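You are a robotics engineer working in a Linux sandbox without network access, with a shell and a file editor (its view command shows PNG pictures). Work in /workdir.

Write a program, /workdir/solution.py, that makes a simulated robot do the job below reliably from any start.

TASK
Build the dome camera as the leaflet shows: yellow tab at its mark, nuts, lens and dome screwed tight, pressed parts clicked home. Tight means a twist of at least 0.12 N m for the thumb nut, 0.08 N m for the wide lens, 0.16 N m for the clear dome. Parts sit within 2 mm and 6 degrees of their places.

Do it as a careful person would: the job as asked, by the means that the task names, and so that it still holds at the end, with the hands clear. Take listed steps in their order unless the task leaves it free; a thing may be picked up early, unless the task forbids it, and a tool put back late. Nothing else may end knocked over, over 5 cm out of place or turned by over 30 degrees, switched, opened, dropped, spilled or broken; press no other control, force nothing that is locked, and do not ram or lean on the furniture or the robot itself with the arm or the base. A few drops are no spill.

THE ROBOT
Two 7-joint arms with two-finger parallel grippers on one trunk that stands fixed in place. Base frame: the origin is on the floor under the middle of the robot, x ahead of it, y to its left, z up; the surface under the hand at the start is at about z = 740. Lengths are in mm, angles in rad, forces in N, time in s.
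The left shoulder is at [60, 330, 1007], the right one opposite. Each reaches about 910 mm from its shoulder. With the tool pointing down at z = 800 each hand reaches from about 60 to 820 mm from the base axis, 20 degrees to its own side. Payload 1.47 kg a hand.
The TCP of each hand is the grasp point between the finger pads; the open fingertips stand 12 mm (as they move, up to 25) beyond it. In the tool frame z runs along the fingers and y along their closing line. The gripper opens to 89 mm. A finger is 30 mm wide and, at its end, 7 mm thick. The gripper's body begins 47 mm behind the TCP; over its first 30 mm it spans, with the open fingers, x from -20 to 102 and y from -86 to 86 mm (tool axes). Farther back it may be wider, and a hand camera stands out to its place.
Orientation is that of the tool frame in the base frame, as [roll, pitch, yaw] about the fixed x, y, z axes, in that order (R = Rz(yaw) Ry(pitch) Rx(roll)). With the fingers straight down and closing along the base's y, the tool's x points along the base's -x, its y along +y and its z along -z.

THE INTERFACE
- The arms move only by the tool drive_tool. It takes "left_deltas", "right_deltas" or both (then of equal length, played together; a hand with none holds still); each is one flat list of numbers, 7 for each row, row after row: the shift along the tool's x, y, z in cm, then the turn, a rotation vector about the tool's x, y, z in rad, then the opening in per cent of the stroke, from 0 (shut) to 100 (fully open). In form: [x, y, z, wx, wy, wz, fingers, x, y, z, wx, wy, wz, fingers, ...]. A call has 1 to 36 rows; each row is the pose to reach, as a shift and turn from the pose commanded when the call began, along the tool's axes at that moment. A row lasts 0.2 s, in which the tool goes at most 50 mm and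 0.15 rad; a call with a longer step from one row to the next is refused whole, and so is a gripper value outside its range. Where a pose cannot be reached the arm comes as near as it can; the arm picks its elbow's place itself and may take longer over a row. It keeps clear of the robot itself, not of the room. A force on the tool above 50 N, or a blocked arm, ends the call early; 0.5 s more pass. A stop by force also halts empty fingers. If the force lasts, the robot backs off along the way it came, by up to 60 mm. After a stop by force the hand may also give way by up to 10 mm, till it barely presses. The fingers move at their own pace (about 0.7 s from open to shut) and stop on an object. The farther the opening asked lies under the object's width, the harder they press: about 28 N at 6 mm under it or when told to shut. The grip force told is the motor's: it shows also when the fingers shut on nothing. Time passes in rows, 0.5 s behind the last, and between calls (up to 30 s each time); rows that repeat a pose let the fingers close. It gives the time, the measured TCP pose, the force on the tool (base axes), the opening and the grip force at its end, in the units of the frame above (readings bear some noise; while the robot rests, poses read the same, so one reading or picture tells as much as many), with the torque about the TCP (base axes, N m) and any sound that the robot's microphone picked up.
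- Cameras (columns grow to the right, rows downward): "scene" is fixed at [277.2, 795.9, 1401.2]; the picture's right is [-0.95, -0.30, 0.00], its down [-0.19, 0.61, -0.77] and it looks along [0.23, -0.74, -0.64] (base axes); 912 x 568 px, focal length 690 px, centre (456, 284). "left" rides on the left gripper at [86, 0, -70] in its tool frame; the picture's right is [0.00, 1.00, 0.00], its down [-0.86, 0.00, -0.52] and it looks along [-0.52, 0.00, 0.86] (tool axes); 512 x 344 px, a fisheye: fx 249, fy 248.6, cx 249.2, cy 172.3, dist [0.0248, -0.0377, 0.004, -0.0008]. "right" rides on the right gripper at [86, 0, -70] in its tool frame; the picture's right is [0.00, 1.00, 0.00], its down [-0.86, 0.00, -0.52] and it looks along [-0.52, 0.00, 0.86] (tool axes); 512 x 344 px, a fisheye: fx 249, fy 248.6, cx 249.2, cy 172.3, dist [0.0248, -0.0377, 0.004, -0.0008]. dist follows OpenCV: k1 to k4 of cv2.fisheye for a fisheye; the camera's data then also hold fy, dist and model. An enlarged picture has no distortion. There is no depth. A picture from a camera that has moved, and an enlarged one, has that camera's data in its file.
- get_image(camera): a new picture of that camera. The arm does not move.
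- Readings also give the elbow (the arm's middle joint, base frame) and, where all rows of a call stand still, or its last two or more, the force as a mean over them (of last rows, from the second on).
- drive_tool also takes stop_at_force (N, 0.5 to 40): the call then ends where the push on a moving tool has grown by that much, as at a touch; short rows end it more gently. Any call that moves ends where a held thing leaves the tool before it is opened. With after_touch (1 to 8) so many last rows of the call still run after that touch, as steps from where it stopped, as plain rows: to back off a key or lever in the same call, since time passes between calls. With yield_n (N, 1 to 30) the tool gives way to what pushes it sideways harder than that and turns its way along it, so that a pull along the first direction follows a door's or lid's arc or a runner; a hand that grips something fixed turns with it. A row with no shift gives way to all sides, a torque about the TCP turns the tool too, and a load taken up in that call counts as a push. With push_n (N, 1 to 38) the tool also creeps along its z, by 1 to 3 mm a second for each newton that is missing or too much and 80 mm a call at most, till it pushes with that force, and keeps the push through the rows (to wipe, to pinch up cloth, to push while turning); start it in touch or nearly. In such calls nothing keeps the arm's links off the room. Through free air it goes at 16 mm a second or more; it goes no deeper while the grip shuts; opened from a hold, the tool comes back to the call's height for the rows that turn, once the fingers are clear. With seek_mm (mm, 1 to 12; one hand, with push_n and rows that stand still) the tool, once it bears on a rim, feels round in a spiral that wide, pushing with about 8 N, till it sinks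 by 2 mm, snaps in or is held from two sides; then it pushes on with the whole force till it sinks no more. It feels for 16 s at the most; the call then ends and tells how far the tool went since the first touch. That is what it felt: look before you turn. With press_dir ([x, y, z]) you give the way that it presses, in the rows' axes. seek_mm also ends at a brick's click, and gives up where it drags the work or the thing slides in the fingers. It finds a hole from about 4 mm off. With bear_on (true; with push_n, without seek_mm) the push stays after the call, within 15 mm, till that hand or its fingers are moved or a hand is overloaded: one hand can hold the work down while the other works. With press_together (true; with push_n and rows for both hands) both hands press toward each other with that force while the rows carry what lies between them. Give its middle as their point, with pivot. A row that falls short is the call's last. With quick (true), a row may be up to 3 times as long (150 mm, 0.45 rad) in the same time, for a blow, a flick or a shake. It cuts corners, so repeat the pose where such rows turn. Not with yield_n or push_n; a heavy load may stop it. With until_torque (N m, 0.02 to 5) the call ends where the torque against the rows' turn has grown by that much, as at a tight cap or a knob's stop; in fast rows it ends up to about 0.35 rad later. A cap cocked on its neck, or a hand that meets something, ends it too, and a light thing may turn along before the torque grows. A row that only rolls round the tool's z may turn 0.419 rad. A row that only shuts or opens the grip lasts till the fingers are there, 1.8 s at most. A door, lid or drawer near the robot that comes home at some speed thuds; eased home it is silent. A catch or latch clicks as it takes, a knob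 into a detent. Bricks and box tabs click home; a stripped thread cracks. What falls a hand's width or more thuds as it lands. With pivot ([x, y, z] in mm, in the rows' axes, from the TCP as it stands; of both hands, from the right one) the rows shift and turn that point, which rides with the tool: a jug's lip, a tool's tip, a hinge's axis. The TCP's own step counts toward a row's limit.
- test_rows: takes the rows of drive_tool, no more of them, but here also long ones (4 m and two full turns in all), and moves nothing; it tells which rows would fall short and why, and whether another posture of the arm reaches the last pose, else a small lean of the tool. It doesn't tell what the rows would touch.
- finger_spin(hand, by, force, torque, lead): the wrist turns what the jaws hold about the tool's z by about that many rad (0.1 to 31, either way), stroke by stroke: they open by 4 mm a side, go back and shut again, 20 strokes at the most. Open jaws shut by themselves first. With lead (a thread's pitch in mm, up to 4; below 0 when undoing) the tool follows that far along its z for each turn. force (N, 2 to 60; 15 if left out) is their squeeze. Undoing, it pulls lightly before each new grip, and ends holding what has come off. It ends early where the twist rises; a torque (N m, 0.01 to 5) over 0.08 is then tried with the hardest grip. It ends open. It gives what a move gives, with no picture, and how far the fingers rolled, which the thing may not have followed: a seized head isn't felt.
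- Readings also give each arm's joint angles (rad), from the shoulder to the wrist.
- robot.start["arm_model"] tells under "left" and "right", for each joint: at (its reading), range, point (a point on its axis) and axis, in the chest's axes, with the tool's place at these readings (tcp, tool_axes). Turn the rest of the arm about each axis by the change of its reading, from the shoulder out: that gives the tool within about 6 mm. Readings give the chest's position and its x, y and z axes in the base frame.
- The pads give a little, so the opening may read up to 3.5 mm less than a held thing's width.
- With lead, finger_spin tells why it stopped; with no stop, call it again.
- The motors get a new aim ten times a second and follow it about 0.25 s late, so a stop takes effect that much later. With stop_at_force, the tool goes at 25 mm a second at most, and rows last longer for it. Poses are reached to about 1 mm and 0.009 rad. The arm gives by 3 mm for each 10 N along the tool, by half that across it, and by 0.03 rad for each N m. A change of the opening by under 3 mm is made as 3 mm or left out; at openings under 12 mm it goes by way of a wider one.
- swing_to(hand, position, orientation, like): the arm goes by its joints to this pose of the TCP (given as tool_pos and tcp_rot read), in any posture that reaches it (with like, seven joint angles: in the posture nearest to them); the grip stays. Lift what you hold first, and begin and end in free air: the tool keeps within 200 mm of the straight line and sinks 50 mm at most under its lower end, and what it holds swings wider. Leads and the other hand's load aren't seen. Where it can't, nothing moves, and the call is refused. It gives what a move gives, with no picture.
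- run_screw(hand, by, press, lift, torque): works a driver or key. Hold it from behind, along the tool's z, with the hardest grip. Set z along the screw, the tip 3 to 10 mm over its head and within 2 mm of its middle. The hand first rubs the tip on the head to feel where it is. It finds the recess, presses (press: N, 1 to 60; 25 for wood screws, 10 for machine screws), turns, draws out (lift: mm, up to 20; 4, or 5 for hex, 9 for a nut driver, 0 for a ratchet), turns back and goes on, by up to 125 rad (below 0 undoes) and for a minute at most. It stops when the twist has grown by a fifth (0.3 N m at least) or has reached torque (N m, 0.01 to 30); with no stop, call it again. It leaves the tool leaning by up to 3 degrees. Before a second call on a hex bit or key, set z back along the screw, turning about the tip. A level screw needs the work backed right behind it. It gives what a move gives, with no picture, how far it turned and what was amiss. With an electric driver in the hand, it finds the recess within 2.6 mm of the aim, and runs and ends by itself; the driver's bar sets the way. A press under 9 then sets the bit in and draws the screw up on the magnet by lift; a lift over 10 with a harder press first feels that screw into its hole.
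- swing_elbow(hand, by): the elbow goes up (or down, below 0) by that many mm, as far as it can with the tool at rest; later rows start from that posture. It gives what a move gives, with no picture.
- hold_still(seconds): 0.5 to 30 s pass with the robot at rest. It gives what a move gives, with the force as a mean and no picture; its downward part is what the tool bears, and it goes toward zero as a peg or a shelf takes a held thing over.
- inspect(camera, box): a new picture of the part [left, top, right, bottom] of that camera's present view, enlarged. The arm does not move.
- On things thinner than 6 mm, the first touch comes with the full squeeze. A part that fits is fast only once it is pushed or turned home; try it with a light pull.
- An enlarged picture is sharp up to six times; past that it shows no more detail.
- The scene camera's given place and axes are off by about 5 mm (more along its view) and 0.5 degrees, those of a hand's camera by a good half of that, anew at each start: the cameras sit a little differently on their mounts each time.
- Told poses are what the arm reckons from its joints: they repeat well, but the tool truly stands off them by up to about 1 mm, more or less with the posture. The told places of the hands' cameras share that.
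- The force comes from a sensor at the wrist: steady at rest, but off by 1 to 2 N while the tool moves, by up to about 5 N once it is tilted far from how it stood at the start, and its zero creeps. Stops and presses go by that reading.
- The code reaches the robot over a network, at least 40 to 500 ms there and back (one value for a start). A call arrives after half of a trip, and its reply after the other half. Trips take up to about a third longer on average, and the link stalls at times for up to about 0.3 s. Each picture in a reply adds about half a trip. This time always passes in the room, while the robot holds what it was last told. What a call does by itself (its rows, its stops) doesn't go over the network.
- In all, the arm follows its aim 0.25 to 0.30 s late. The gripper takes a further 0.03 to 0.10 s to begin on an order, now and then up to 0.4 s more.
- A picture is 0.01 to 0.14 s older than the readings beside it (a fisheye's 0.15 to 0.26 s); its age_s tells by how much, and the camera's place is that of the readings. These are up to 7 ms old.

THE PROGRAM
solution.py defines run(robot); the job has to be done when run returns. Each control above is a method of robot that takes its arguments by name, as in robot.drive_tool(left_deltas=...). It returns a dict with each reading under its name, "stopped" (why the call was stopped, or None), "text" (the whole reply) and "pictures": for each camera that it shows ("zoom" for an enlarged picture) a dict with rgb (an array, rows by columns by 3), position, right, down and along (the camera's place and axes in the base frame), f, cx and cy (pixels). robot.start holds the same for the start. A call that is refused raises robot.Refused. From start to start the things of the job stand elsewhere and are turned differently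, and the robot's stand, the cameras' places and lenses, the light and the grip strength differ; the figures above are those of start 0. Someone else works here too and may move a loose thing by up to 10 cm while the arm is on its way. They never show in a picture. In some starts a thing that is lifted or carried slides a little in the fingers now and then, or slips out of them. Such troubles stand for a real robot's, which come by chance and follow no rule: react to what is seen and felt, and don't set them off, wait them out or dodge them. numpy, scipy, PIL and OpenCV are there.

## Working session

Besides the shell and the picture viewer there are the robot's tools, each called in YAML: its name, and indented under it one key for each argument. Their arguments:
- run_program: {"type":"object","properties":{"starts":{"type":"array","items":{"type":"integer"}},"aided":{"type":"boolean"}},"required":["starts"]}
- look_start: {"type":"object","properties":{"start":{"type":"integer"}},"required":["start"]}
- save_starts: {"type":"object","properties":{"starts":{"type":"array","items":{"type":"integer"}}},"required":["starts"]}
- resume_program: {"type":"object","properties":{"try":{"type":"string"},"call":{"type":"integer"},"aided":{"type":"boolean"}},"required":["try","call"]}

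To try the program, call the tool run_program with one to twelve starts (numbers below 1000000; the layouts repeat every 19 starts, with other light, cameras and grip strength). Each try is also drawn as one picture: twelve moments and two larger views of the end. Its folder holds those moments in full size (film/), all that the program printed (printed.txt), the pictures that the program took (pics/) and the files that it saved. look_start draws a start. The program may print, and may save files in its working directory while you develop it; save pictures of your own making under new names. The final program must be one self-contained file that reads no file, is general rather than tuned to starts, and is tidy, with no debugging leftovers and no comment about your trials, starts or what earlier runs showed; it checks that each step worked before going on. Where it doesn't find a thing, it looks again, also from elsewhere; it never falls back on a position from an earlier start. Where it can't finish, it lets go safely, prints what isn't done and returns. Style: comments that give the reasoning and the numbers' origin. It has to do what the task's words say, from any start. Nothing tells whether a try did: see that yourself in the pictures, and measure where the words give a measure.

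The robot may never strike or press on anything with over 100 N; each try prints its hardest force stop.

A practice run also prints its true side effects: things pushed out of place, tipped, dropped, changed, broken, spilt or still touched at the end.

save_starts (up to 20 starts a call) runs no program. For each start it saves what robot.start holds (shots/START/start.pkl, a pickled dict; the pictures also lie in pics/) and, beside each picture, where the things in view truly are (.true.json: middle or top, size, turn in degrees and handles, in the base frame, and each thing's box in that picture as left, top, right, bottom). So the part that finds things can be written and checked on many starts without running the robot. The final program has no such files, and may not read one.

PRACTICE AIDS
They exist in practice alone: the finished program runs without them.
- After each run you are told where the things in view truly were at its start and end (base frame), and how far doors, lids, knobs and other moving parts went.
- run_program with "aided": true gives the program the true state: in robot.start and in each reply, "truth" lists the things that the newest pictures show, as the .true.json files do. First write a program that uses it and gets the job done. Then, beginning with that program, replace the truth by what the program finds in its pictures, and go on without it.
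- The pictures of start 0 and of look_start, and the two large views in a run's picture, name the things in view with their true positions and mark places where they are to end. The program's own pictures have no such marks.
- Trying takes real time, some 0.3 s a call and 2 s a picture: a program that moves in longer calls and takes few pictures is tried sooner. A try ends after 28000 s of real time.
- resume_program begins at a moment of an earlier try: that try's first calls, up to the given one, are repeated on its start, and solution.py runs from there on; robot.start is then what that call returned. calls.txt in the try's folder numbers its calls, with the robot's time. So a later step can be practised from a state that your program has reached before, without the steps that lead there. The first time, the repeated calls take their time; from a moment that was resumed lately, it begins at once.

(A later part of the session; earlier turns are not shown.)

```bash
cd /workdir; cat src/d_hand.py src/xdev.py; cat mk.sh res.sh
```

```text
# ----------------------------------------------------------------------------------------------
# A hand with its camera
# ----------------------------------------------------------------------------------------------
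STROKE = 88.7
DOWN = np.diag([-1.0, 1.0, -1.0])
MOUNT = Pose((86, 0, -70), turn((-0.4256, -0.4256, 1.528)))


class Trouble(Exception):
    """A step did not go as it has to."""


def tip_depth(gap):
    """How far the fingertips stand beyond the TCP: they swing on links 55 mm long."""
    return math.sqrt(55 ** 2 - (gap / 2 - 9) ** 2) - 29.6


def finger_edges(gap, all_of_them=True):
    """The fingers' outline in the tool frame, as the hand's own camera sees it against the table."""
    edges, tip = [], tip_depth(gap)
    for side in (-1, 1):
        def edge(a, b, out):
            ends = [(x, side * (gap / 2 + y), tip + z) for x, y, z in (a, b)]
            edges.append(Line(*ends, (0, side * out[0], out[1]), 1))

        edge((-9.5, 0, 0.06), (10.5, 0, 0.06), (-1, 0))
        edge((-14.82, 0, -6), (-14.82, 0, -31), (-1, 0))
        edge((15.55, 6.99, -4), (15.55, 6.99, -12), (1, 0))
        if all_of_them:
            edge((15.59, 3, -1.06), (15.59, 6, -1.06), (0, 1))
        if all_of_them and gap < 70:
            edge((7.45, 10.5, -9.99), (7.45, 13, -9.99), (0, 1))
            edge((7.45, 13.98, -16), (7.45, 13.98, -25), (1, 0))
    return Shape(edges)


def finger_boxes(tool, gap, margin=0.0):
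    """The room that the fingers take: a plate with the pad and, from 10 mm up, a rib behind it."""
    boxes, tip = [], tip_depth(gap)
    for side in (-1, 1):
        for half, thick, end in ((15.5, 7, tip), (8, 14, tip - 10)):
            low, high = sorted((side * (gap / 2 - margin), side * (gap / 2 + thick + margin)))
            boxes.append(Box(tool, (-half - margin, low, -47), (half + margin, high, end + margin)))
    return boxes


def tool_axes(yaw, tilt=0.0):
    """Fingers down. At yaw 0 the camera is on the robot's side; a tilt swings the tips away from it."""
    return turn(yaw * UP) @ turn((0, -tilt, 0)) @ DOWN


def yaw_of(tool):
    return wrap(heading(tool.axes[:, 1]) - math.pi / 2)


class Link:
    """Passes calls on to the robot and keeps the newest readings."""

    def __init__(self, robot):
        self.robot = robot
        self.reading = robot.start

    def call(self, name, **arguments):
        reply = getattr(self.robot, name)(**arguments)
        if "left_tool_pos" in reply:
            self.reading = reply
        return reply


class Hand:
    def __init__(self, link, side):
        self.link, self.side = link, side
        self.outward = 1 if side == "left" else -1
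        self.shoulder = np.array([60.0, 330.0 * self.outward, 1007.0])
        self.optics = {key: link.reading["pictures"][side][key] for key in ("f", "fy", "cx", "cy", "dist")}
        self.mount = MOUNT
        self.opening = STROKE

    def read(self, name):
        return np.array(self.link.reading[f"{self.side}_{name}"], float)

    @property
    def pose(self):
        return Pose(self.read("tool_pos"), Rotation.from_euler("xyz", self.read("tcp_rot")).as_matrix())

    @property
    def gap(self):
        return float(self.read("finger_gap"))

    def azimuth(self, point):
        return heading(np.asarray(point) - self.shoulder)

    @property
    def wrist(self):
        """The last joint's angle; it ends at +-3.05 rad, where the camera passes under the forearm."""
        return float(self.read("joint angles")[6])

    def wrist_at(self, tool):
        """About how the last joint would stand at another pose, as the arm swings round its shoulder."""
        here = self.pose
        spin = yaw_of(tool) - yaw_of(here) - self.azimuth(tool.at) + self.azimuth(here.at)
        return wrap(self.wrist + self.outward * spin)

    def drive(self, poses, **options):
        """Plays rows through these poses; tells why the call ended early, if it did."""
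        back, rows = self.pose.inverse(), []
        for pose in poses:
            step = back * pose
            rows += [*(step.at / 10), *turn_of(step.axes), 100 * min(1.0, self.opening / STROKE)]
        return self.link.call("drive_tool", **{f"{self.side}_deltas": [float(v) for v in rows]}, **options)["stopped"]

    def line(self, target, pace=45.0, start=None):
        """Poses along the straight way to a target, within a row's limits."""
        start = start or self.pose
        twist = turn_of(target.axes @ start.axes.T)
        count = max(1, math.ceil(max(np.linalg.norm(target.at - start.at) / pace, np.linalg.norm(twist) / 0.14)))
        return [Pose(start.at + (target.at - start.at) * s, turn(twist * s) @ start.axes)
                for s in np.arange(1, count + 1) / count]

    def go(self, target, pace=45.0, **options):
        return self.drive([*self.line(target, pace), target], **options)

    def is_at(self, target, within=2.5):
        miss = self.pose.inverse() * target
        return np.linalg.norm(miss.at) < within and np.linalg.norm(turn_of(miss.axes)) < 0.03

    def travel(self, target, height):
        """Up to a height, across (turning the way that the wrist allows) and down; tells if it got there."""
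        for _ in range(6):
            start = self.pose
            way = apart(start.at, target.at)
            # The elbow finds a new place on a long way, so the wrist first keeps well off its ends.
            room = 3.0 - min(0.8, way / 300)
            wanted = self.wrist_at(target)
            # A row's turn counts from the call's start, so a call stays under half a turn.
            swing = wrap(self.azimuth(target.at) - self.azimuth(start.at))
            whole = swing + self.outward * (wanted - self.wrist)
            spin = np.clip(swing + self.outward * (np.clip(wanted, -room, room) - self.wrist), -2.9, 2.9)
            last = abs(spin - whole) < 1e-6
            if not last and way < 3 and abs(spin) < 0.02:
                return False
            lean = turn_of(start.axes.T @ turn(-whole * UP) @ target.axes)
            first, second = (np.array([*p.at[:2], max(height, p.at[2])]) for p in (start, target))
            count = math.ceil(max(np.linalg.norm(second - first) / 45, (abs(spin) + np.linalg.norm(lean)) / 0.14, 1))
            across = [Pose(first + s * (second - first), turn(s * spin * UP) @ start.axes @ turn(s * lean))
                      for s in np.arange(count + 1) / count]
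            poses = [*self.line(across[0], 35), *across[1:], across[-1]]
            if last:
                poses += [*self.line(target, 35, across[-1]), target]
            stopped = self.drive(poses[:36])
            if stopped:
                raise Trouble(f"the {self.side} hand was stopped on its way: {stopped}")
            if self.is_at(target):
                return True
            if last and np.linalg.norm(self.pose.at - start.at) < 1 and abs(wrap(yaw_of(self.pose) - yaw_of(start))) < 0.02:
                return False
        return False

    def set_gap(self, opening):
        self.opening = opening
        self.drive([self.pose])

    def pixel(self, points):
        """Where points lie in the camera's whole (fisheye) picture."""
        q = (self.pose * self.mount).inner(points)
        off = np.arctan2(np.linalg.norm(q[..., :2], axis=-1, keepdims=True), q[..., 2:])
        off = off * np.polyval([*self.optics["dist"][::-1], 1], off ** 2)
        return unit(q[..., :2]) * off * (self.optics["f"], self.optics["fy"]) + (self.optics["cx"], self.optics["cy"])

    def picture(self, box):
        return self.link.call("inspect", camera=self.side, box=[int(v) for v in box])["pictures"]["zoom"]

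    def view(self, box):
        picture = self.picture(box)
        # The picture tells the hand's axes to one more digit than the readings do.
        axes = np.column_stack([picture[key] for key in ("right", "down", "along")]) @ MOUNT.axes.T
        tool = Pose(self.pose.at, Rotation.from_matrix(axes).as_matrix())
        view = View(picture, tool * self.mount, finger_boxes(tool, self.gap, 1.0))
        view.tool = tool
        return view

    def look(self, point, radius):
        """An enlarged picture of what lies within `radius` of a point."""
        middle = self.pixel(point)
        half = np.clip(self.optics["f"] * math.atan2(radius, np.linalg.norm((self.pose * self.mount).at - point)), 42, 171)
        middle = np.clip(middle, half, np.array([512, 344]) - half)
        return self.view([*(middle - half), *(middle + half)])

    def calibrate(self):
        """Finds how the camera truly sits (some mm off its told place) from the hand's own fingers."""
        views = []
        for gap, half in ((STROKE, 135), (60, 100), (30, 65)):
            self.opening = gap
            self.drive([self.pose] * 5)
            box = (249 - half, min(230 - half, 344 - 2 * half), 249 + half, min(230 + half, 344))
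            views.append((View(self.picture(box), MOUNT), self.gap))
        self.mount, support = mount_from_fingers(views)
        return support


def mount_from_fingers(views):
    slack = (4, 4, 4, 0.004, 0.004, 0.004)
    fit = settle([(view, finger_edges(gap, False)) for view, gap in views], Pose(), slack, (5, 4, 2.5, 1.5))
    fit = settle([(view, finger_edges(gap)) for view, gap in views], fit.pose, slack, (1.2, 0.8, 0.5), Pose())
    return fit.pose.inverse() * MOUNT, fit.support
#!/bin/sh
cd /workdir
cat src/[a-y]*.py "$@" > /workdir/solution.py
python3 -m py_compile solution.py
#!/bin/sh
# res.sh RUN TAG files... : build solution.py with that checkpoint embedded, print the call to resume from
cd /workdir
python3 - "$1" "$2" <<'PY'
import sys,glob,pickle
run=glob.glob('/workdir/runs/%s*'%sys.argv[1])[0]
b=open(run+'/ck_%s.pkl'%sys.argv[2],'rb').read(); d=pickle.loads(b)
open('/workdir/tmp/ck.py','w').write('CK=%r\n'%b)
print(run.split('/')[-1],[l.strip() for l in open(run+'/calls.txt') if 'hold_still' in l and abs(float(l.split()[1])-d['clock'])<0.25])
PY
shift; shift
./mk.sh tmp/ck.py "$@"cat: src/xdev.py: No such file or directory
```

```bash
cd /workdir; cat src/xexp.py
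```

```text
cat: src/xexp.py: No such file or directory
```

```bash
cd /workdir; cat xdev.py xexp.py e12.py
```

```text
# ---------------- development only ----------------
import pickle, glob, os, time, sys
np.set_printoptions(precision=2, suppress=True, linewidth=170)
VIEWS=[]; TAG=['']
_view0=Hand.view
def _view(self,box):
    v=_view0(self,box)
    VIEWS.append(dict(rgb=v.rgb,f=v.f,c=v.centre,cam=(v.camera.at,v.camera.axes),tool=(v.tool.at,v.tool.axes),gap=self.gap,side=self.side,tag=TAG[0],clock=self.link.reading['clock']))
    v.n=len(VIEWS)-1
    return v
Hand.view=_view
def dump(): pickle.dump(VIEWS,open('views.pkl','wb'))
def show(h,tag=''):
    r=h.link.reading
    extra=[l for l in r['text'].split('\n') if not l.startswith(('left_','right_','chest','clock','left joints','right joints'))]
    p=h.pose
    extra=" ".join(x for x in extra if not x.startswith(("stopped in","stops so far")))
    print(tag,"t",r["clock"],p.at,"yaw %.3f lean %.3f"%(heading(p.axes[:,1])-math.pi/2,p.lean),"F",h.read("ft_force"),"T",h.read("torque"),"gap",h.gap,h.read("gripper_force"),"|",(r["stopped"] or "").split("; the commanded")[0],extra)
def truth(robot,name):
    return [Pose.upright((*t['centre'][:2],t['foot_top_z'][0]),math.radians(t['yaw'])) for t in robot.start['truth'] if t['name']==name]
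class S: pass
def _plain(o):
    if isinstance(o,Pose): return ('Pose',o.at,o.axes)
    if isinstance(o,list): return [_plain(x) for x in o]
    if isinstance(o,dict): return {k:_plain(x) for k,x in o.items()}
    return o
def _rich(o):
    if isinstance(o,tuple) and len(o)==3 and isinstance(o[0],str) and o[0]=='Pose': return Pose(o[1],o[2])
    if isinstance(o,list): return [_rich(x) for x in o]
    if isinstance(o,dict): return {k:_rich(x) for k,x in o.items()}
    return o
def checkpoint(s,tag):
    r=s.link.call('hold_still',seconds=0.5)
    d=dict(hands=[{k:_plain(v) for k,v in h.__dict__.items() if k!='link'} for h in (s.L,s.R)],state=_plain({k:v for k,v in s.__dict__.items() if k not in('L','R','link')}))
    d['clock']=r['clock']; d['pos']=r['left_tool_pos']+r['right_tool_pos']
    pickle.dump(d,open('ck_%s.pkl'%tag,'wb')); print('CK',tag,'clock',r['clock'])
def begin(robot):
    s=S(); s.link=Link(robot)
    if robot.start['clock']==0:
        s.L,s.R=Hand(s.link,'left'),Hand(s.link,'right'); return s
    d=pickle.loads(CK); print('resumed',np.array(d.get('pos',0))-(robot.start['left_tool_pos']+robot.start['right_tool_pos']))
    hs=[]
    for hd in d['hands']:
        h=Hand.__new__(Hand); h.__dict__.update(_rich(hd)); h.link=s.link; hs.append(h)
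    s.L,s.R=hs; s.__dict__.update(_rich(d['state'])); return s
def run(robot):
    t=time.time()
    try: main(robot,begin(robot))
    finally: dump(); print('real %.0f'%(time.time()-t))
def at(p,z,yaw,tilt=0): return Pose((p[0],p[1],z),tool_axes(yaw,tilt))
def find(h,shape,guess,radius,reach=6,yawslack=1e-4,zs=0.7,mid=5,blinds=()):
    v=h.look(guess.at+mid*UP,radius).behind(blinds)
    p=slide_onto(v,shape,guess,reach)
    f=settle([(v,shape)],p,(5,5,zs,1e-3,1e-3,yawslack))
    print(' view',v.n,f.pose.at,'yaw %.2f'%math.degrees(f.pose.yaw),'sup %.2f'%f.support,f.count)
    return f.pose
def okyaw(h,p,yaw):
    return abs(h.wrist_at(at(p,800,yaw)))<2.8
def near_yaw(h,p,yaw,want=1.2):
    """of yaw and yaw+pi the one nearest to a wrist turn"""
    c=[y for y in (yaw,yaw+math.pi) if okyaw(h,p,y)]
    return min(c,key=lambda y:abs(h.wrist_at(at(p,800,y))-want))
def exact(h,t,tol=0.35):
    for i in range(3):
        if np.linalg.norm(h.pose.at-t.at)<tol: break
        h.drive([t.shifted((0,0,3)),t,t])
def pick(h,shape,guess,yaw,width,height,tipz,spare=10,squeeze=6,safe=850,yawslack=1e-4,radius=None,zs=0.7,off=0):
    h.opening=min(STROKE,width+spare)
    back=-level(yaw)
    h.travel(at(guess.at-back*0,guess.at[2]+height+15+tip_depth(h.opening),yaw),safe)
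    p=find(h,shape,guess,radius or width*0.6+12,mid=height/2,yawslack=yawslack,zs=zs)
    t=at(p.at+off*level(yaw),p.at[2]+tipz+tip_depth(width),yaw)
    h.go(Pose((*t.at[:2],h.pose.at[2]),t.axes)); h.drive(h.line(t,5)+[t],stop_at_force=6); exact(h,t,0.7)
    h.set_gap(width-squeeze); show(h,'gripped')
    g=h.pose.inverse()*p
    h.go(h.pose.shifted((0,0,25)),pace=10)
    v=h.look((h.pose*g).at+height/2*UP,radius or width*0.6+10)
    q=slide_onto(v,shape,v.tool*g,2)
    f=settle([(v,shape)],q,(1,1,0.4,0.02,0.02,max(yawslack/3,1e-4)),prior=v.tool*g)
    g2=v.tool.inverse()*f.pose
    print(' in hand view',v.n,g.at,g2.at,turn_of(g.axes.T@g2.axes),'sup %.2f'%f.support,f.count)
    return g2
def tool_for(h,g,place,yaw):
    A=tool_axes(yaw); return Pose(place-A@g.at,A)
def lower(h,mm,force=3,pace=1.5,**kw):
    t=h.pose.shifted((0,0,-mm)); return h.drive(h.line(t,max(pace,mm/34)),stop_at_force=force,**kw)
def foot(h,g): return (h.pose*g).at

def find_base(h,b,reach=3,**k): return find(h,BASE,b,70,reach,yawslack=0.03,zs=0.3,**k)
def find_board(h,b,reach=3,**k): return find(h,BOARD,b,62,reach,yawslack=0.03,zs=0.5,**k)
def flat(p,z): return Pose.upright((*p.at[:2],z),p.yaw)
def exact_foot(h,g,place,yaw=None,tol=0.3):
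    for i in range(3):
        d=place-foot(h,g)
        if np.linalg.norm(d[:2])<tol: break
        t=h.pose.shifted(d); h.drive([t.shifted((0,0,2)),t,t])
    print('  aim miss',place-foot(h,g))
def still(h,n,**kw): return h.drive([h.pose]*n,**kw)
DECK=Shape([Rim(47.37,1.72),Rim(15.85,29.57,FAR),Rim(8.35,6.97,FAR,-1,MIC_SOCKET),Rim(9.17,6.95,FAR,0,CAPSULE_SOCKET),
   *polygon(rectangle(0,-35.3,13,5.7),7.0),*polygon([(0,-46.7),(-4,-42),(4,-42)],1.7,-1)],[(0,0,16.5,1.6,25),*[(*p,8,1.6,19) for p in STUDS]])
def sweep(v,shape,p,span,step=0.02):
    c=[Pose(p.at,turn(a*UP)@p.axes) for a in np.arange(-span,span+1e-6,step)]
    blur=max(1.0,round(0.3*v.px_per_mm(p.at)*2)/2)
    return max(c,key=lambda q:edge_score(v,outline(v,shape,q),np.zeros((1,2)),blur)[0])
def deck(h,b,reach=4,span=0.16,shape=None,blinds=()):
    shape=shape or DECK
    v=h.look(b.at+5*UP,62).behind(blinds)
    p=slide_onto(v,shape,b,reach); p=sweep(v,shape,p,span); p=slide_onto(v,shape,p,1)
    f=settle([(v,shape)],p,(5,5,0.3,1e-3,1e-3,0.05),prior=Pose((*p.at[:2],b.at[2]),p.axes))
    print(' deck',v.n,f.pose.at,'yaw %.2f'%math.degrees(f.pose.yaw),'sup %.2f'%f.support,f.count)
    return f.pose
def spin(h,g,angle,step=0.14,dz=0,hold=1,pre=0,z0=0,**kw):
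    n=max(1,math.ceil(abs(angle)/step)); rows=[]; o=100*h.opening/STROKE
    if pre: rows+=[0,0,0,0,0,0,o]
    if z0: rows+=[0,0,z0/10,0,0,0,o]
    for i in list(range(1,n+1))+[n]*hold: rows+=[0,0,(z0+dz*i/n)/10,0,0,angle*i/n,o]
    return h.link.call('drive_tool',**{h.side+'_deltas':[float(v) for v in rows]},pivot=[float(g.at[0]),float(g.at[1]),0.0],**kw)
def twist(h,g):
    r=(h.pose.at-(h.pose*g).at)/1000
    return h.read('torque')[2]+np.cross(r,h.read('ft_force'))[2]
def tru(h,name=None,near=None):
    r=h.link.call('inspect',camera=h.side,box=[100,20,400,320])
    T=[t for t in r['truth'] if name is None or t['name']==name]
    if near is not None: T=sorted(T,key=lambda t:apart(t['centre'],near))[:1]
    return T
def brief(h,tag,g=None,ref=None):
    r=h.link.reading; extra=[l for l in r['text'].split('\n') if not l.startswith(('left_','right_','chest','clock','left joints','right joints','stopped in','stops so','truth'))]
    w=''
    if g is not None:
        p=ref.inverse()*(h.pose*g); w='%s %s'%(p.at,np.degrees(turn_of(p.axes)).round(1))
    print(tag,'t%.0f'%r['clock'],w,'F',h.read('ft_force'),'gap',h.gap,(r['stopped'] or '').split('; the comm')[0][-45:],' '.join(extra)[:150])
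def bestyaw(h,p,yaws):
    return min(yaws,key=lambda y:max(0,abs(h.wrist_at(at(p,800,y)))-2.0))
def over(s,h,g,local,yaw,shape=None,clear=35):
    """look at the deck from a pose with this yaw, then hover"""
    t=at(s.bd.at+30*level(yaw),s.bd.at[2]+clear+g.at[2]+8,yaw)
    h.travel(t,860); s.bd=deck(h,s.bd,shape=shape)
    place=s.bd.outer(local)
    t=tool_for(h,g,place,yaw); h.go(Pose((*t.at[:2],h.pose.at[2]),t.axes)); h.go(t,pace=10); exact_foot(h,g,place)
def thumb(h,top,yaw,forces,off=0,ref=None):
    h.opening=0; t=at(top+off*level(yaw),top[2]+tip_depth(0)+6,yaw); h.go(Pose((*t.at[:2],h.pose.at[2]),t.axes)); h.go(t)
    g=Pose((0,0,tip_depth(0)+0.7))
    lower(h,14,force=3,pace=1); brief(h,' touch',g,ref)
    for F in forces:
        still(h,5,push_n=F); brief(h,' press %d'%F,g,ref)
    h.go(h.pose.shifted((0,0,45)),pace=10)
def press(h,forces,g,ref,stop=True):
    """position-based press that nulls the side force"""
    total=np.zeros(3); home=-level(h.azimuth(h.pose.at))
    for F in forces:
        f=h.read('ft_force'); dz=(F-f[2])*0.42
        d=-dz*UP+0.3*dz*home+np.r_[f[:2],0]*0.2
        total+=d; h.drive([h.pose.shifted(d/2),h.pose.shifted(d),h.pose.shifted(d)]); brief(h,' press %d'%F,g,ref)
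        if stop and 'snap' in h.link.reading['text']: break
    h.drive([h.pose.shifted(-total)]*2); brief(h,' eased',g,ref)
def wristyaw(h,p,q):
    y=min(np.arange(-3.2,3.2,0.05),key=lambda y:abs(h.wrist_at(at(p,800,y))-q)); return y
def screw_test(s,h,g,w,name,goal,F,step=0.4):
    for k in range(6):
        h.set_gap(w+8); p=h.pose*g; z=h.pose.at[2]
        y=wristyaw(h,p.at,-2.0*-h.outward*-1); 
        h.travel(tool_for(h,g,p.at,y),z); print('wrist',h.wrist)
        h.opening=0; spin(h,g,0,pre=1); spin(h,g,0,z0=F*0.45,hold=2); t0=twist(h,g)
        for i in range(int(4/step)):
            r=spin(h,g,step,dz=step*0.15); tw=twist(h,g)-t0; brief(h,' turn %.3f'%tw,g,s.bd)
            if tw>0.04: step=0.1
            if tw>goal or r['stopped']: break
        h.drive([h.pose.shifted((0,0,h.read('ft_force')[2]*0.45))]*2)
        print([(t['name'],t['yaw'],t['foot_top_z']) for t in tru(h) if t['name'] in(name,'camera base')])
        if tw>goal: break
    h.set_gap(w+10); h.go(h.pose.shifted((0,0,30)),pace=10)
FOOT=Shape([Rim(55.46,3.3,NEAR,-1),Rim(47.37,16.7)],[(0,0,22,10,65)])
def centre(s,h,g,z,yaw,shape,clear):
    h.travel(at(s.c.at+35*level(yaw),740+clear+g.at[2],yaw),740+clear+g.at[2])
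    s.c=find(h,shape,s.c,70,reach=5,zs=0.3)
    place=s.c.at+z*UP; t=tool_for(h,g,place,yaw); h.go(Pose((*t.at[:2],h.pose.at[2]),t.axes)); h.go(t,pace=10); exact_foot(h,g,place)
def main(robot,s):
    L,R=s.L,s.R; g=s.g; h=R
    def yaws(): return [(t['name'][:6],t['yaw']) for t in tru(h) if t['name'] in('wide lens','camera base','infrared ring')]
    s.c=Pose((530,45,740)); yaw=math.pi/2
    R.travel(at(s.c.at+35*level(yaw),850,yaw),850); s.c=find(h,FOOT,s.c,70,reach=5,zs=0.3)
    bd=s.c.shifted(15*UP); c=bd.at
    g=Pose((-8,0,25.3+5.5))
    def grip(y):
        h.set_gap(38); t=tool_for(h,g,c+38.5*UP,y); h.go(Pose((*t.at[:2],h.pose.at[2]),t.axes)); h.go(t,pace=8)
        h.opening=0; spin(h,g,0,pre=1); return twist(h,g)
    t0=grip(yaw+0.4); print(yaws())
    spin(h,g,0,z0=4,hold=1)
    spin(h,g,0.8,step=0.41,quick=True); brief(h,'flick %.3f'%(twist(h,g)-t0),g,bd); print(yaws())
    h.drive([h.pose.shifted((0,0,4))]*2)
    t0=grip(yaw+0.2); print(yaws())
    A=turn((-math.radians(45),0,0))@tool_axes(0); tip=c+(0,23.5,30.3)
    t=Pose(tip-A[:,2]*25.7,A); L.opening=0
    print(L.travel(at(tip+(0,110,0),880,0),900))
    L.go(t.shifted(-A[:,2]*60)); show(L,'far')
    L.go(t.shifted(-A[:,2]*12),pace=10); show(L,'near'); L.look(tip,50); R.look(tip,50)
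    L.drive(L.line(t.shifted(A[:,2]*3),1),stop_at_force=3); show(L,'touch'); print((L.pose.outer((0,0,25.7))-c))
    still(L,4,push_n=10,bear_on=True); show(L,'bear'); print((L.pose.outer((0,0,25.7))-c)); show(R,'R'); print(twist(h,g)-t0,yaws())
    for i in range(7):
        spin(h,g,0.08,step=0.04); tw=twist(h,g)-t0; brief(h,' turn %.3f'%tw,g,bd); print('     ',L.read('ft_force'),yaws())
        if tw>0.135: break
    L.go(t.shifted(-A[:,2]*60),pace=10); h.set_gap(40); h.go(h.pose.shifted((0,0,30)),pace=10); print(yaws())
    L.go(at((450,330),930,0))
    checkpoint(s,'tight')
    yaw=3.0
    g=pick(R,SEAL,Pose((414,-163,748)),yaw,36.7,9.5,3,radius=30,squeeze=3,safe=870)
    centre(s,R,g,70,yaw,FOOT,80); R.look(s.c.at+65*UP,35)
    lower(R,22,force=3,pace=1); brief(R,'seal',g,s.c); R.look(s.c.at+60*UP,35)
    press(R,(6,12,20),g,s.c)
    R.set_gap(48); R.go(R.pose.shifted((0,0,20)),pace=10); R.look(s.c.at+60*UP,35); print(tru(R,'light seal'))
    checkpoint(s,'seal')
    yaw=1.5
    g=pick(R,HOUSING,Pose((587,-309,748)),yaw,54,41,34.5,radius=70,squeeze=20,safe=870); s.g=g; show(R,'weight')
    centre(s,R,g,72,yaw,FOOT,80); R.look(s.c.at+40*UP,70)
    lower(R,30,force=3,pace=1); brief(R,'housing',g,s.c); R.look(s.c.at+40*UP,70)
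    lower(R,45,force=3,pace=1); brief(R,'housing',g,s.c); R.look(s.c.at+30*UP,70)
    checkpoint(s,'housing_on')
    press(R,(6,12,20,30,40),g,s.c)
    R.set_gap(68); R.go(R.pose.shifted((0,0,30)),pace=10); R.look(s.c.at+30*UP,70); print(tru(R,'camera shell'))
    checkpoint(s,'housing')
```

resume_program:
  try: "029_start0"
  call: 451
  aided: true

```text
start 0: the program ran to its end; ended at 811 s after 93 calls; force stops 0; side effects: none; picture: runs/030_start0/film.png
truly, at the start (base frame, mm): camera base middle [524.0, 42.0, 752.0], turned 129.0 degrees; spacer sleeve middle [506.0, 176.0, 745.0], turned 43.0 degrees; spacer sleeve middle [659.0, 41.0, 745.0], turned -25.0 degrees; spacer sleeve middle [386.0, 10.0, 745.0], turned 13.0 degrees; round board middle [598.0, 287.0, 763.0], turned -118.0 degrees; drying capsule middle [526.0, 372.0, 755.0], turned -29.0 degrees; light seal middle [414.0, -163.0, 753.0], turned 93.0 degrees; dome liner middle [622.0, -170.0, 760.0], turned 62.0 degrees; thumb nut middle [561.0, 207.0, 754.0], turned -130.0 degrees; thumb nut middle [485.0, 292.0, 754.0], turned -104.0 degrees; thumb nut middle [512.0, 319.0, 754.0], turned 47.0 degrees; microphone middle [512.0, 436.0, 755.0], turned 136.0 degrees; radio card middle [477.0, 399.0, 751.0], turned 153.0 degrees; night module middle [720.0, 67.0, 750.0], turned -51.0 degrees; infrared ring middle [511.0, -159.0, 755.0], turned 153.0 degrees; wide lens middle [408.0, -251.0, 754.0], turned -1.0 degrees
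truly, at the end (base frame, mm): camera base middle [530.0, 44.0, 752.0], turned 83.0 degrees; spacer sleeve middle [557.0, 71.0, 749.0], turned 78.0 degrees; round board middle [530.0, 45.0, 770.0], turned 84.0 degrees; drying capsule middle [517.0, 78.0, 764.0], turned 31.0 degrees; light seal middle [414.0, -163.0, 753.0], turned 95.0 degrees; thumb nut middle [561.0, 207.0, 754.0], turned -130.0 degrees; thumb nut middle [485.0, 292.0, 754.0], turned -104.0 degrees; thumb nut middle [512.0, 319.0, 754.0], turned 47.0 degrees; radio card middle [566.0, 41.0, 764.0], turned -96.0 degrees; infrared ring middle [530.0, 45.0, 793.0], turned -5.0 degrees; wide lens middle [530.0, 45.0, 800.0], turned -165.0 degrees; camera shell middle [530.0, 44.0, 765.0], turned 89.0 degrees; clear dome middle [652.0, -29.0, 763.0], turned -81.0 degrees; kit tray middle [540.0, 325.0, 748.0], turned -104.0 degrees; kit tray middle [518.0, -237.0, 748.0], turned -96.0 degrees; leaflet middle [873.0, -55.0, 873.0], turned -95.0 degrees
29.6  
      [ 1.   6.4 10.9] [('camera', 84.0), ('infrar', -2.0), ('wide l', -162.0)]
 turn 0.153 t727 [-0.56 -0.74 38.85] [ 125.4 -128.8    0.3] F [-1.5 -0.8 -0.6] gap 29.6  
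      [3.8 3.5 9.6] [('camera', 84.0), ('infrar', -6.0), ('wide l', -166.0)]
[('camera', 84.0), ('infrar', -5.0), ('wide l', -165.0)]
CK tight clock 735.2
 view 3 [ 414.48 -162.88  747.44] yaw -0.00 sup 0.97 193
gripped t 743.4 [ 414.3 -162.7  775.4] yaw -3.285 lean 0.008 F [ 0.7  0.1 -0.2] T [-0.01  0.09  0.  ] gap 34.4 0.7 |  
 in hand view 4 [ 0.15 -0.06 27.96] [ 2.63 -0.82 28.27] [-0.    0.01 -0.  ] sup 0.17 155
 view 5 [530.38  44.   740.07] yaw 0.00 sup 0.72 130
  aim miss [-0.3  -0.04  0.15]
seal t759 [ 0.2   0.04 48.85] [ 0.3  0.8 -0.1] F [0.1 0.  1. ] gap 33.6  
 press 6 t760 [ 0.04  0.06 48.55] [ 0.5  0.8 -0.1] F [0.9 0.1 4.1] gap 33.6  
 press 12 t762 [ 0.22  0.19 47.96] [0.8 0.6 0. ] F [0.4 1.4 7.8] gap 34.0  
 press 20 t763 [ 0.02  0.43 47.39] [0.9 0.2 0.1] F [ 1.7  2.6 13.1] gap 34.8  
 eased t764 [ 0.23 -0.99 48.56] [0.2 0.6 0.2] F [ 0.2 -0.2  1.1] gap 34.8  
[{'name': 'light seal', 'centre': [414.0, -163.0, 753.0], 'size': [37.0, 37.0, 10.0], 'yaw': 95.0, 'tilt': 0, 'foot_top_z': [748.0, 758.0]}]
CK seal clock 768.0
 view 9 [ 586.9  -309.04  747.4 ] yaw -0.00 sup 0.98 133
gripped t 775.9 [ 587.1 -309.6  804. ] yaw 1.500 lean 0.004 F [ 0.6 -0.2 -0.1] T [ 0.05  0.05 -0.01] gap 54.3 28.1 |  
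 in hand view 10 [-0.32  0.28 56.61] [-0.34 -0.01 56.83] [-0. -0. -0.] sup 0.95 136
weight t 777.3 [ 587.3 -309.7  829.6] yaw 1.500 lean 0.004 F [ 0.4 -0.1 -1.1] T [0.04 0.06 0.  ] gap 54.3 27.7 |  
 view 11 [530.15  43.65 740.29] yaw -0.00 sup 0.60 140
  aim miss [ 0.08 -0.75 -0.19]
housing t794 [ 0.31  0.85 42.39] [-0.  -0.3  0.2] F [ 0.5  0.1 -1.3] gap 54.3  
housing t800 [0.12 0.45 4.79] [-0.  -0.3  0.2] F [ 0.7 -0.2 -0.5] gap 54.3 e on the tool changed by as much as was asked 
CK housing_on clock 801.5
 press 6 t803 [-0.17  0.26  4.59] [ 0.1 -0.3  0.1] F [ 0.7 -0.2  3.8] gap 54.3  
 press 12 t804 [-0.18  0.06  4.49] [ 0.1 -0.3  0.2] F [0.3 0.5 7.9] gap 54.3  
 press 20 t805 [ 0.02 -0.03  4.19] [ 0.3 -0.6  0.2] F [ 0.3  0.6 14.5] gap 54.3  
 press 30 t806 [0.82 0.21 2.61] [ 0.5 -1.3  0.2] F [ 2.   2.8 20.2] gap 54.3  heard: snap
 eased t808 [ 0.66 -0.5   3.59] [-0.2  0.1  0.1] F [ 0.8  0.1 -3.4] gap 54.3  
[{'name': 'camera shell', 'centre': [530.0, 44.0, 765.0], 'size': [112.0, 112.0, 41.0], 'yaw': 89.0, 'tilt': 0, 'foot_top_z': [744.0, 785.0]}]
CK housing clock 811.4
real 399
```

```bash
cd /workdir; cat runs/030_start0/printed.txt | cut -c1-260; ls runs/030_start0 runs/030_start0/pics | head -80
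```

```text
resumed [0. 0. 0. 0. 0. 0.]
 view 0 [530.15  44.38 739.91] yaw 0.00 sup 0.88 130
[('camera', 122.0), ('infrar', 50.0), ('wide l', -110.0)]
flick 0.055 t704 [ 0.65 -0.11 38.49] [-99.7 149.8  -0.1] F [-1.3 -0.5  5.9] gap 30.0  
[('camera', 84.0), ('infrar', 5.0), ('wide l', -155.0)]
[('camera', 84.0), ('infrar', 6.0), ('wide l', -154.0)]
True
far t 716.3 [529.9 129.4 845.3] yaw -0.000 lean 0.788 F [ 0.   0.6 -0.4] T [-0.07 -0.02  0.  ] gap 0.0 22.4 |  
near t 718.2 [530.6  94.4 812. ] yaw 0.001 lean 0.779 F [ 0.   0.5 -0.1] T [-0.04 -0.01  0.01] gap 0.0 22.4 |  
touch t 721.9 [530.6  85.2 803.5] yaw -0.002 lean 0.788 F [-0.6  0.4  0.5] T [ 0.01 -0.05  0.04] gap 0.0 22.1 | stopped in row 14 (left hand): the force on the tool changed by as much as was asked 
[ 0.48 22.6  30.45]
bear t 723.3 [531.3  83.6 804.3] yaw -0.005 lean 0.789 F [-1.3  4.3  7.6] T [-0.11 -0.01  0.  ] gap 0.0 21.9 |  
[ 1.21 20.99 31.27]
R t 723.3 [531.8  35.9 824.7] yaw -4.507 lean 0.003 F [ 1.5 -0.4 -0.6] T [-0.02  0.06  0.  ] gap 29.6 27.2 |  
0.005514958396455857 [('camera', 84.0), ('infrar', 6.0), ('wide l', -154.0)]
 turn 0.106 t725 [ 0.18 -0.7  38.75] [ 134.9 -118.9    0.4] F [ 0.3 -0.6 -0.4] gap 29.6  
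      [0.9 4.  8.8] [('camera', 84.0), ('infrar', 2.0), ('wide l', -158.0)]
 turn 0.096 t726 [-0.19 -0.79 38.66] [ 130.5 -123.8    0.2] F [-1.  -1.5 -0.4] gap 29.6  
      [ 1.   6.4 10.9] [('camera', 84.0), ('infrar', -2.0), ('wide l', -162.0)]
 turn 0.153 t727 [-0.56 -0.74 38.85] [ 125.4 -128.8    0.3] F [-1.5 -0.8 -0.6] gap 29.6  
      [3.8 3.5 9.6] [('camera', 84.0), ('infrar', -6.0), ('wide l', -166.0)]
[('camera', 84.0), ('infrar', -5.0), ('wide l', -165.0)]
CK tight clock 735.2
 view 3 [ 414.48 -162.88  747.44] yaw -0.00 sup 0.97 193
gripped t 743.4 [ 414.3 -162.7  775.4] yaw -3.285 lean 0.008 F [ 0.7  0.1 -0.2] T [-0.01  0.09  0.  ] gap 34.4 0.7 |  
 in hand view 4 [ 0.15 -0.06 27.96] [ 2.63 -0.82 28.27] [-0.    0.01 -0.  ] sup 0.17 155
 view 5 [530.38  44.   740.07] yaw 0.00 sup 0.72 130
  aim miss [-0.3  -0.04  0.15]
seal t759 [ 0.2   0.04 48.85] [ 0.3  0.8 -0.1] F [0.1 0.  1. ] gap 33.6  
 press 6 t760 [ 0.04  0.06 48.55] [ 0.5  0.8 -0.1] F [0.9 0.1 4.1] gap 33.6  
 press 12 t762 [ 0.22  0.19 47.96] [0.8 0.6 0. ] F [0.4 1.4 7.8] gap 34.0  
 press 20 t763 [ 0.02  0.43 47.39] [0.9 0.2 0.1] F [ 1.7  2.6 13.1] gap 34.8  
 eased t764 [ 0.23 -0.99 48.56] [0.2 0.6 0.2] F [ 0.2 -0.2  1.1] gap 34.8  
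[{'name': 'light seal', 'centre': [414.0, -163.0, 753.0], 'size': [37.0, 37.0, 10.0], 'yaw': 95.0, 'tilt': 0, 'foot_top_z': [748.0, 758.0]}]
CK seal clock 768.0
 view 9 [ 586.9  -309.04  747.4 ] yaw -0.00 sup 0.98 133
gripped t 775.9 [ 587.1 -309.6  804. ] yaw 1.500 lean 0.004 F [ 0.6 -0.2 -0.1] T [ 0.05  0.05 -0.01] gap 54.3 28.1 |  
 in hand view 10 [-0.32  0.28 56.61] [-0.34 -0.01 56.83] [-0. -0. -0.] sup 0.95 136
weight t 777.3 [ 587.3 -309.7  829.6] yaw 1.500 lean 0.004 F [ 0.4 -0.1 -1.1] T [0.04 0.06 0.  ] gap 54.3 27.7 |  
 view 11 [530.15  43.65 740.29] yaw -0.00 sup 0.60 140
  aim miss [ 0.08 -0.75 -0.19]
housing t794 [ 0.31  0.85 42.39] [-0.  -0.3  0.2] F [ 0.5  0.1 -1.3] gap 54.3  
housing t800 [0.12 0.45 4.79] [-0.  -0.3  0.2] F [ 0.7 -0.2 -0.5] gap 54.3 e on the tool changed by as much as was asked 
CK housing_on clock 801.5
 press 6 t803 [-0.17  0.26  4.59] [ 0.1 -0.3  0.1] F [ 0.7 -0.2  3.8] gap 54.3  
 press 12 t804 [-0.18  0.06  4.49] [ 0.1 -0.3  0.2] F [0.3 0.5 7.9] gap 54.3  
 press 20 t805 [ 0.02 -0.03  4.19] [ 0.3 -0.6  0.2] F [ 0.3  0.6 14.5] gap 54.3  
 press 30 t806 [0.82 0.21 2.61] [ 0.5 -1.3  0.2] F [ 2.   2.8 20.2] gap 54.3  heard: snap
 eased t808 [ 0.66 -0.5   3.59] [-0.2  0.1  0.1] F [ 0.8  0.1 -3.4] gap 54.3  
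[{'name': 'camera shell', 'centre': [530.0, 44.0, 765.0], 'size': [112.0, 112.0, 41.0], 'yaw': 89.0, 'tilt': 0, 'foot_top_z': [744.0, 785.0]}]
CK housing clock 811.4
real 399
runs/030_start0:
calls.txt
ck_housing.pkl
ck_housing_on.pkl
ck_seal.pkl
ck_tight.pkl
film
film.png
pics
printed.txt
solution.py
views.pkl

runs/030_start0/pics:
510_zoom.json
510_zoom.png
515_zoom.json
515_zoom.png
518_zoom.json
518_zoom.png
524_zoom.json
524_zoom.png
529_zoom.json
529_zoom.png
530_zoom.json
530_zoom.png
534_zoom.json
534_zoom.png
536_zoom.json
536_zoom.png
538_zoom.json
538_zoom.png
540_zoom.json
540_zoom.png
544_zoom.json
544_zoom.png
548_zoom.json
548_zoom.png
553_zoom.json
553_zoom.png
555_zoom.json
555_zoom.png
561_zoom.json
561_zoom.png
563_zoom.json
563_zoom.png
571_zoom.json
571_zoom.png
572_zoom.json
572_zoom.png
575_zoom.json
575_zoom.png
580_zoom.json
580_zoom.png
582_zoom.json
582_zoom.png
588_zoom.json
588_zoom.png
590_zoom.json
590_zoom.png
592_zoom.json
592_zoom.png
602_zoom.json
602_zoom.png
603_zoom.json
603_zoom.png
```

```bash
cd /workdir; cat sv.py; python3 sv.py 030 5 380
```

```text
import sys
from lib import *
V=loadviews(sys.argv[1]); cols=int(sys.argv[2]); size=int(sys.argv[3])
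ids=[int(a) for a in sys.argv[4:]] or range(len(V))
ims=[]
for i in ids:
    im=cv2.resize((255*(V[i].rgb/255.)**0.7).astype(np.uint8),(size,size),interpolation=cv2.INTER_AREA)
    cv2.putText(im,str(i%len(V)),(4,16),0,0.55,(255,255,0),2); ims.append(im)
show(grid(ims,cols))
```

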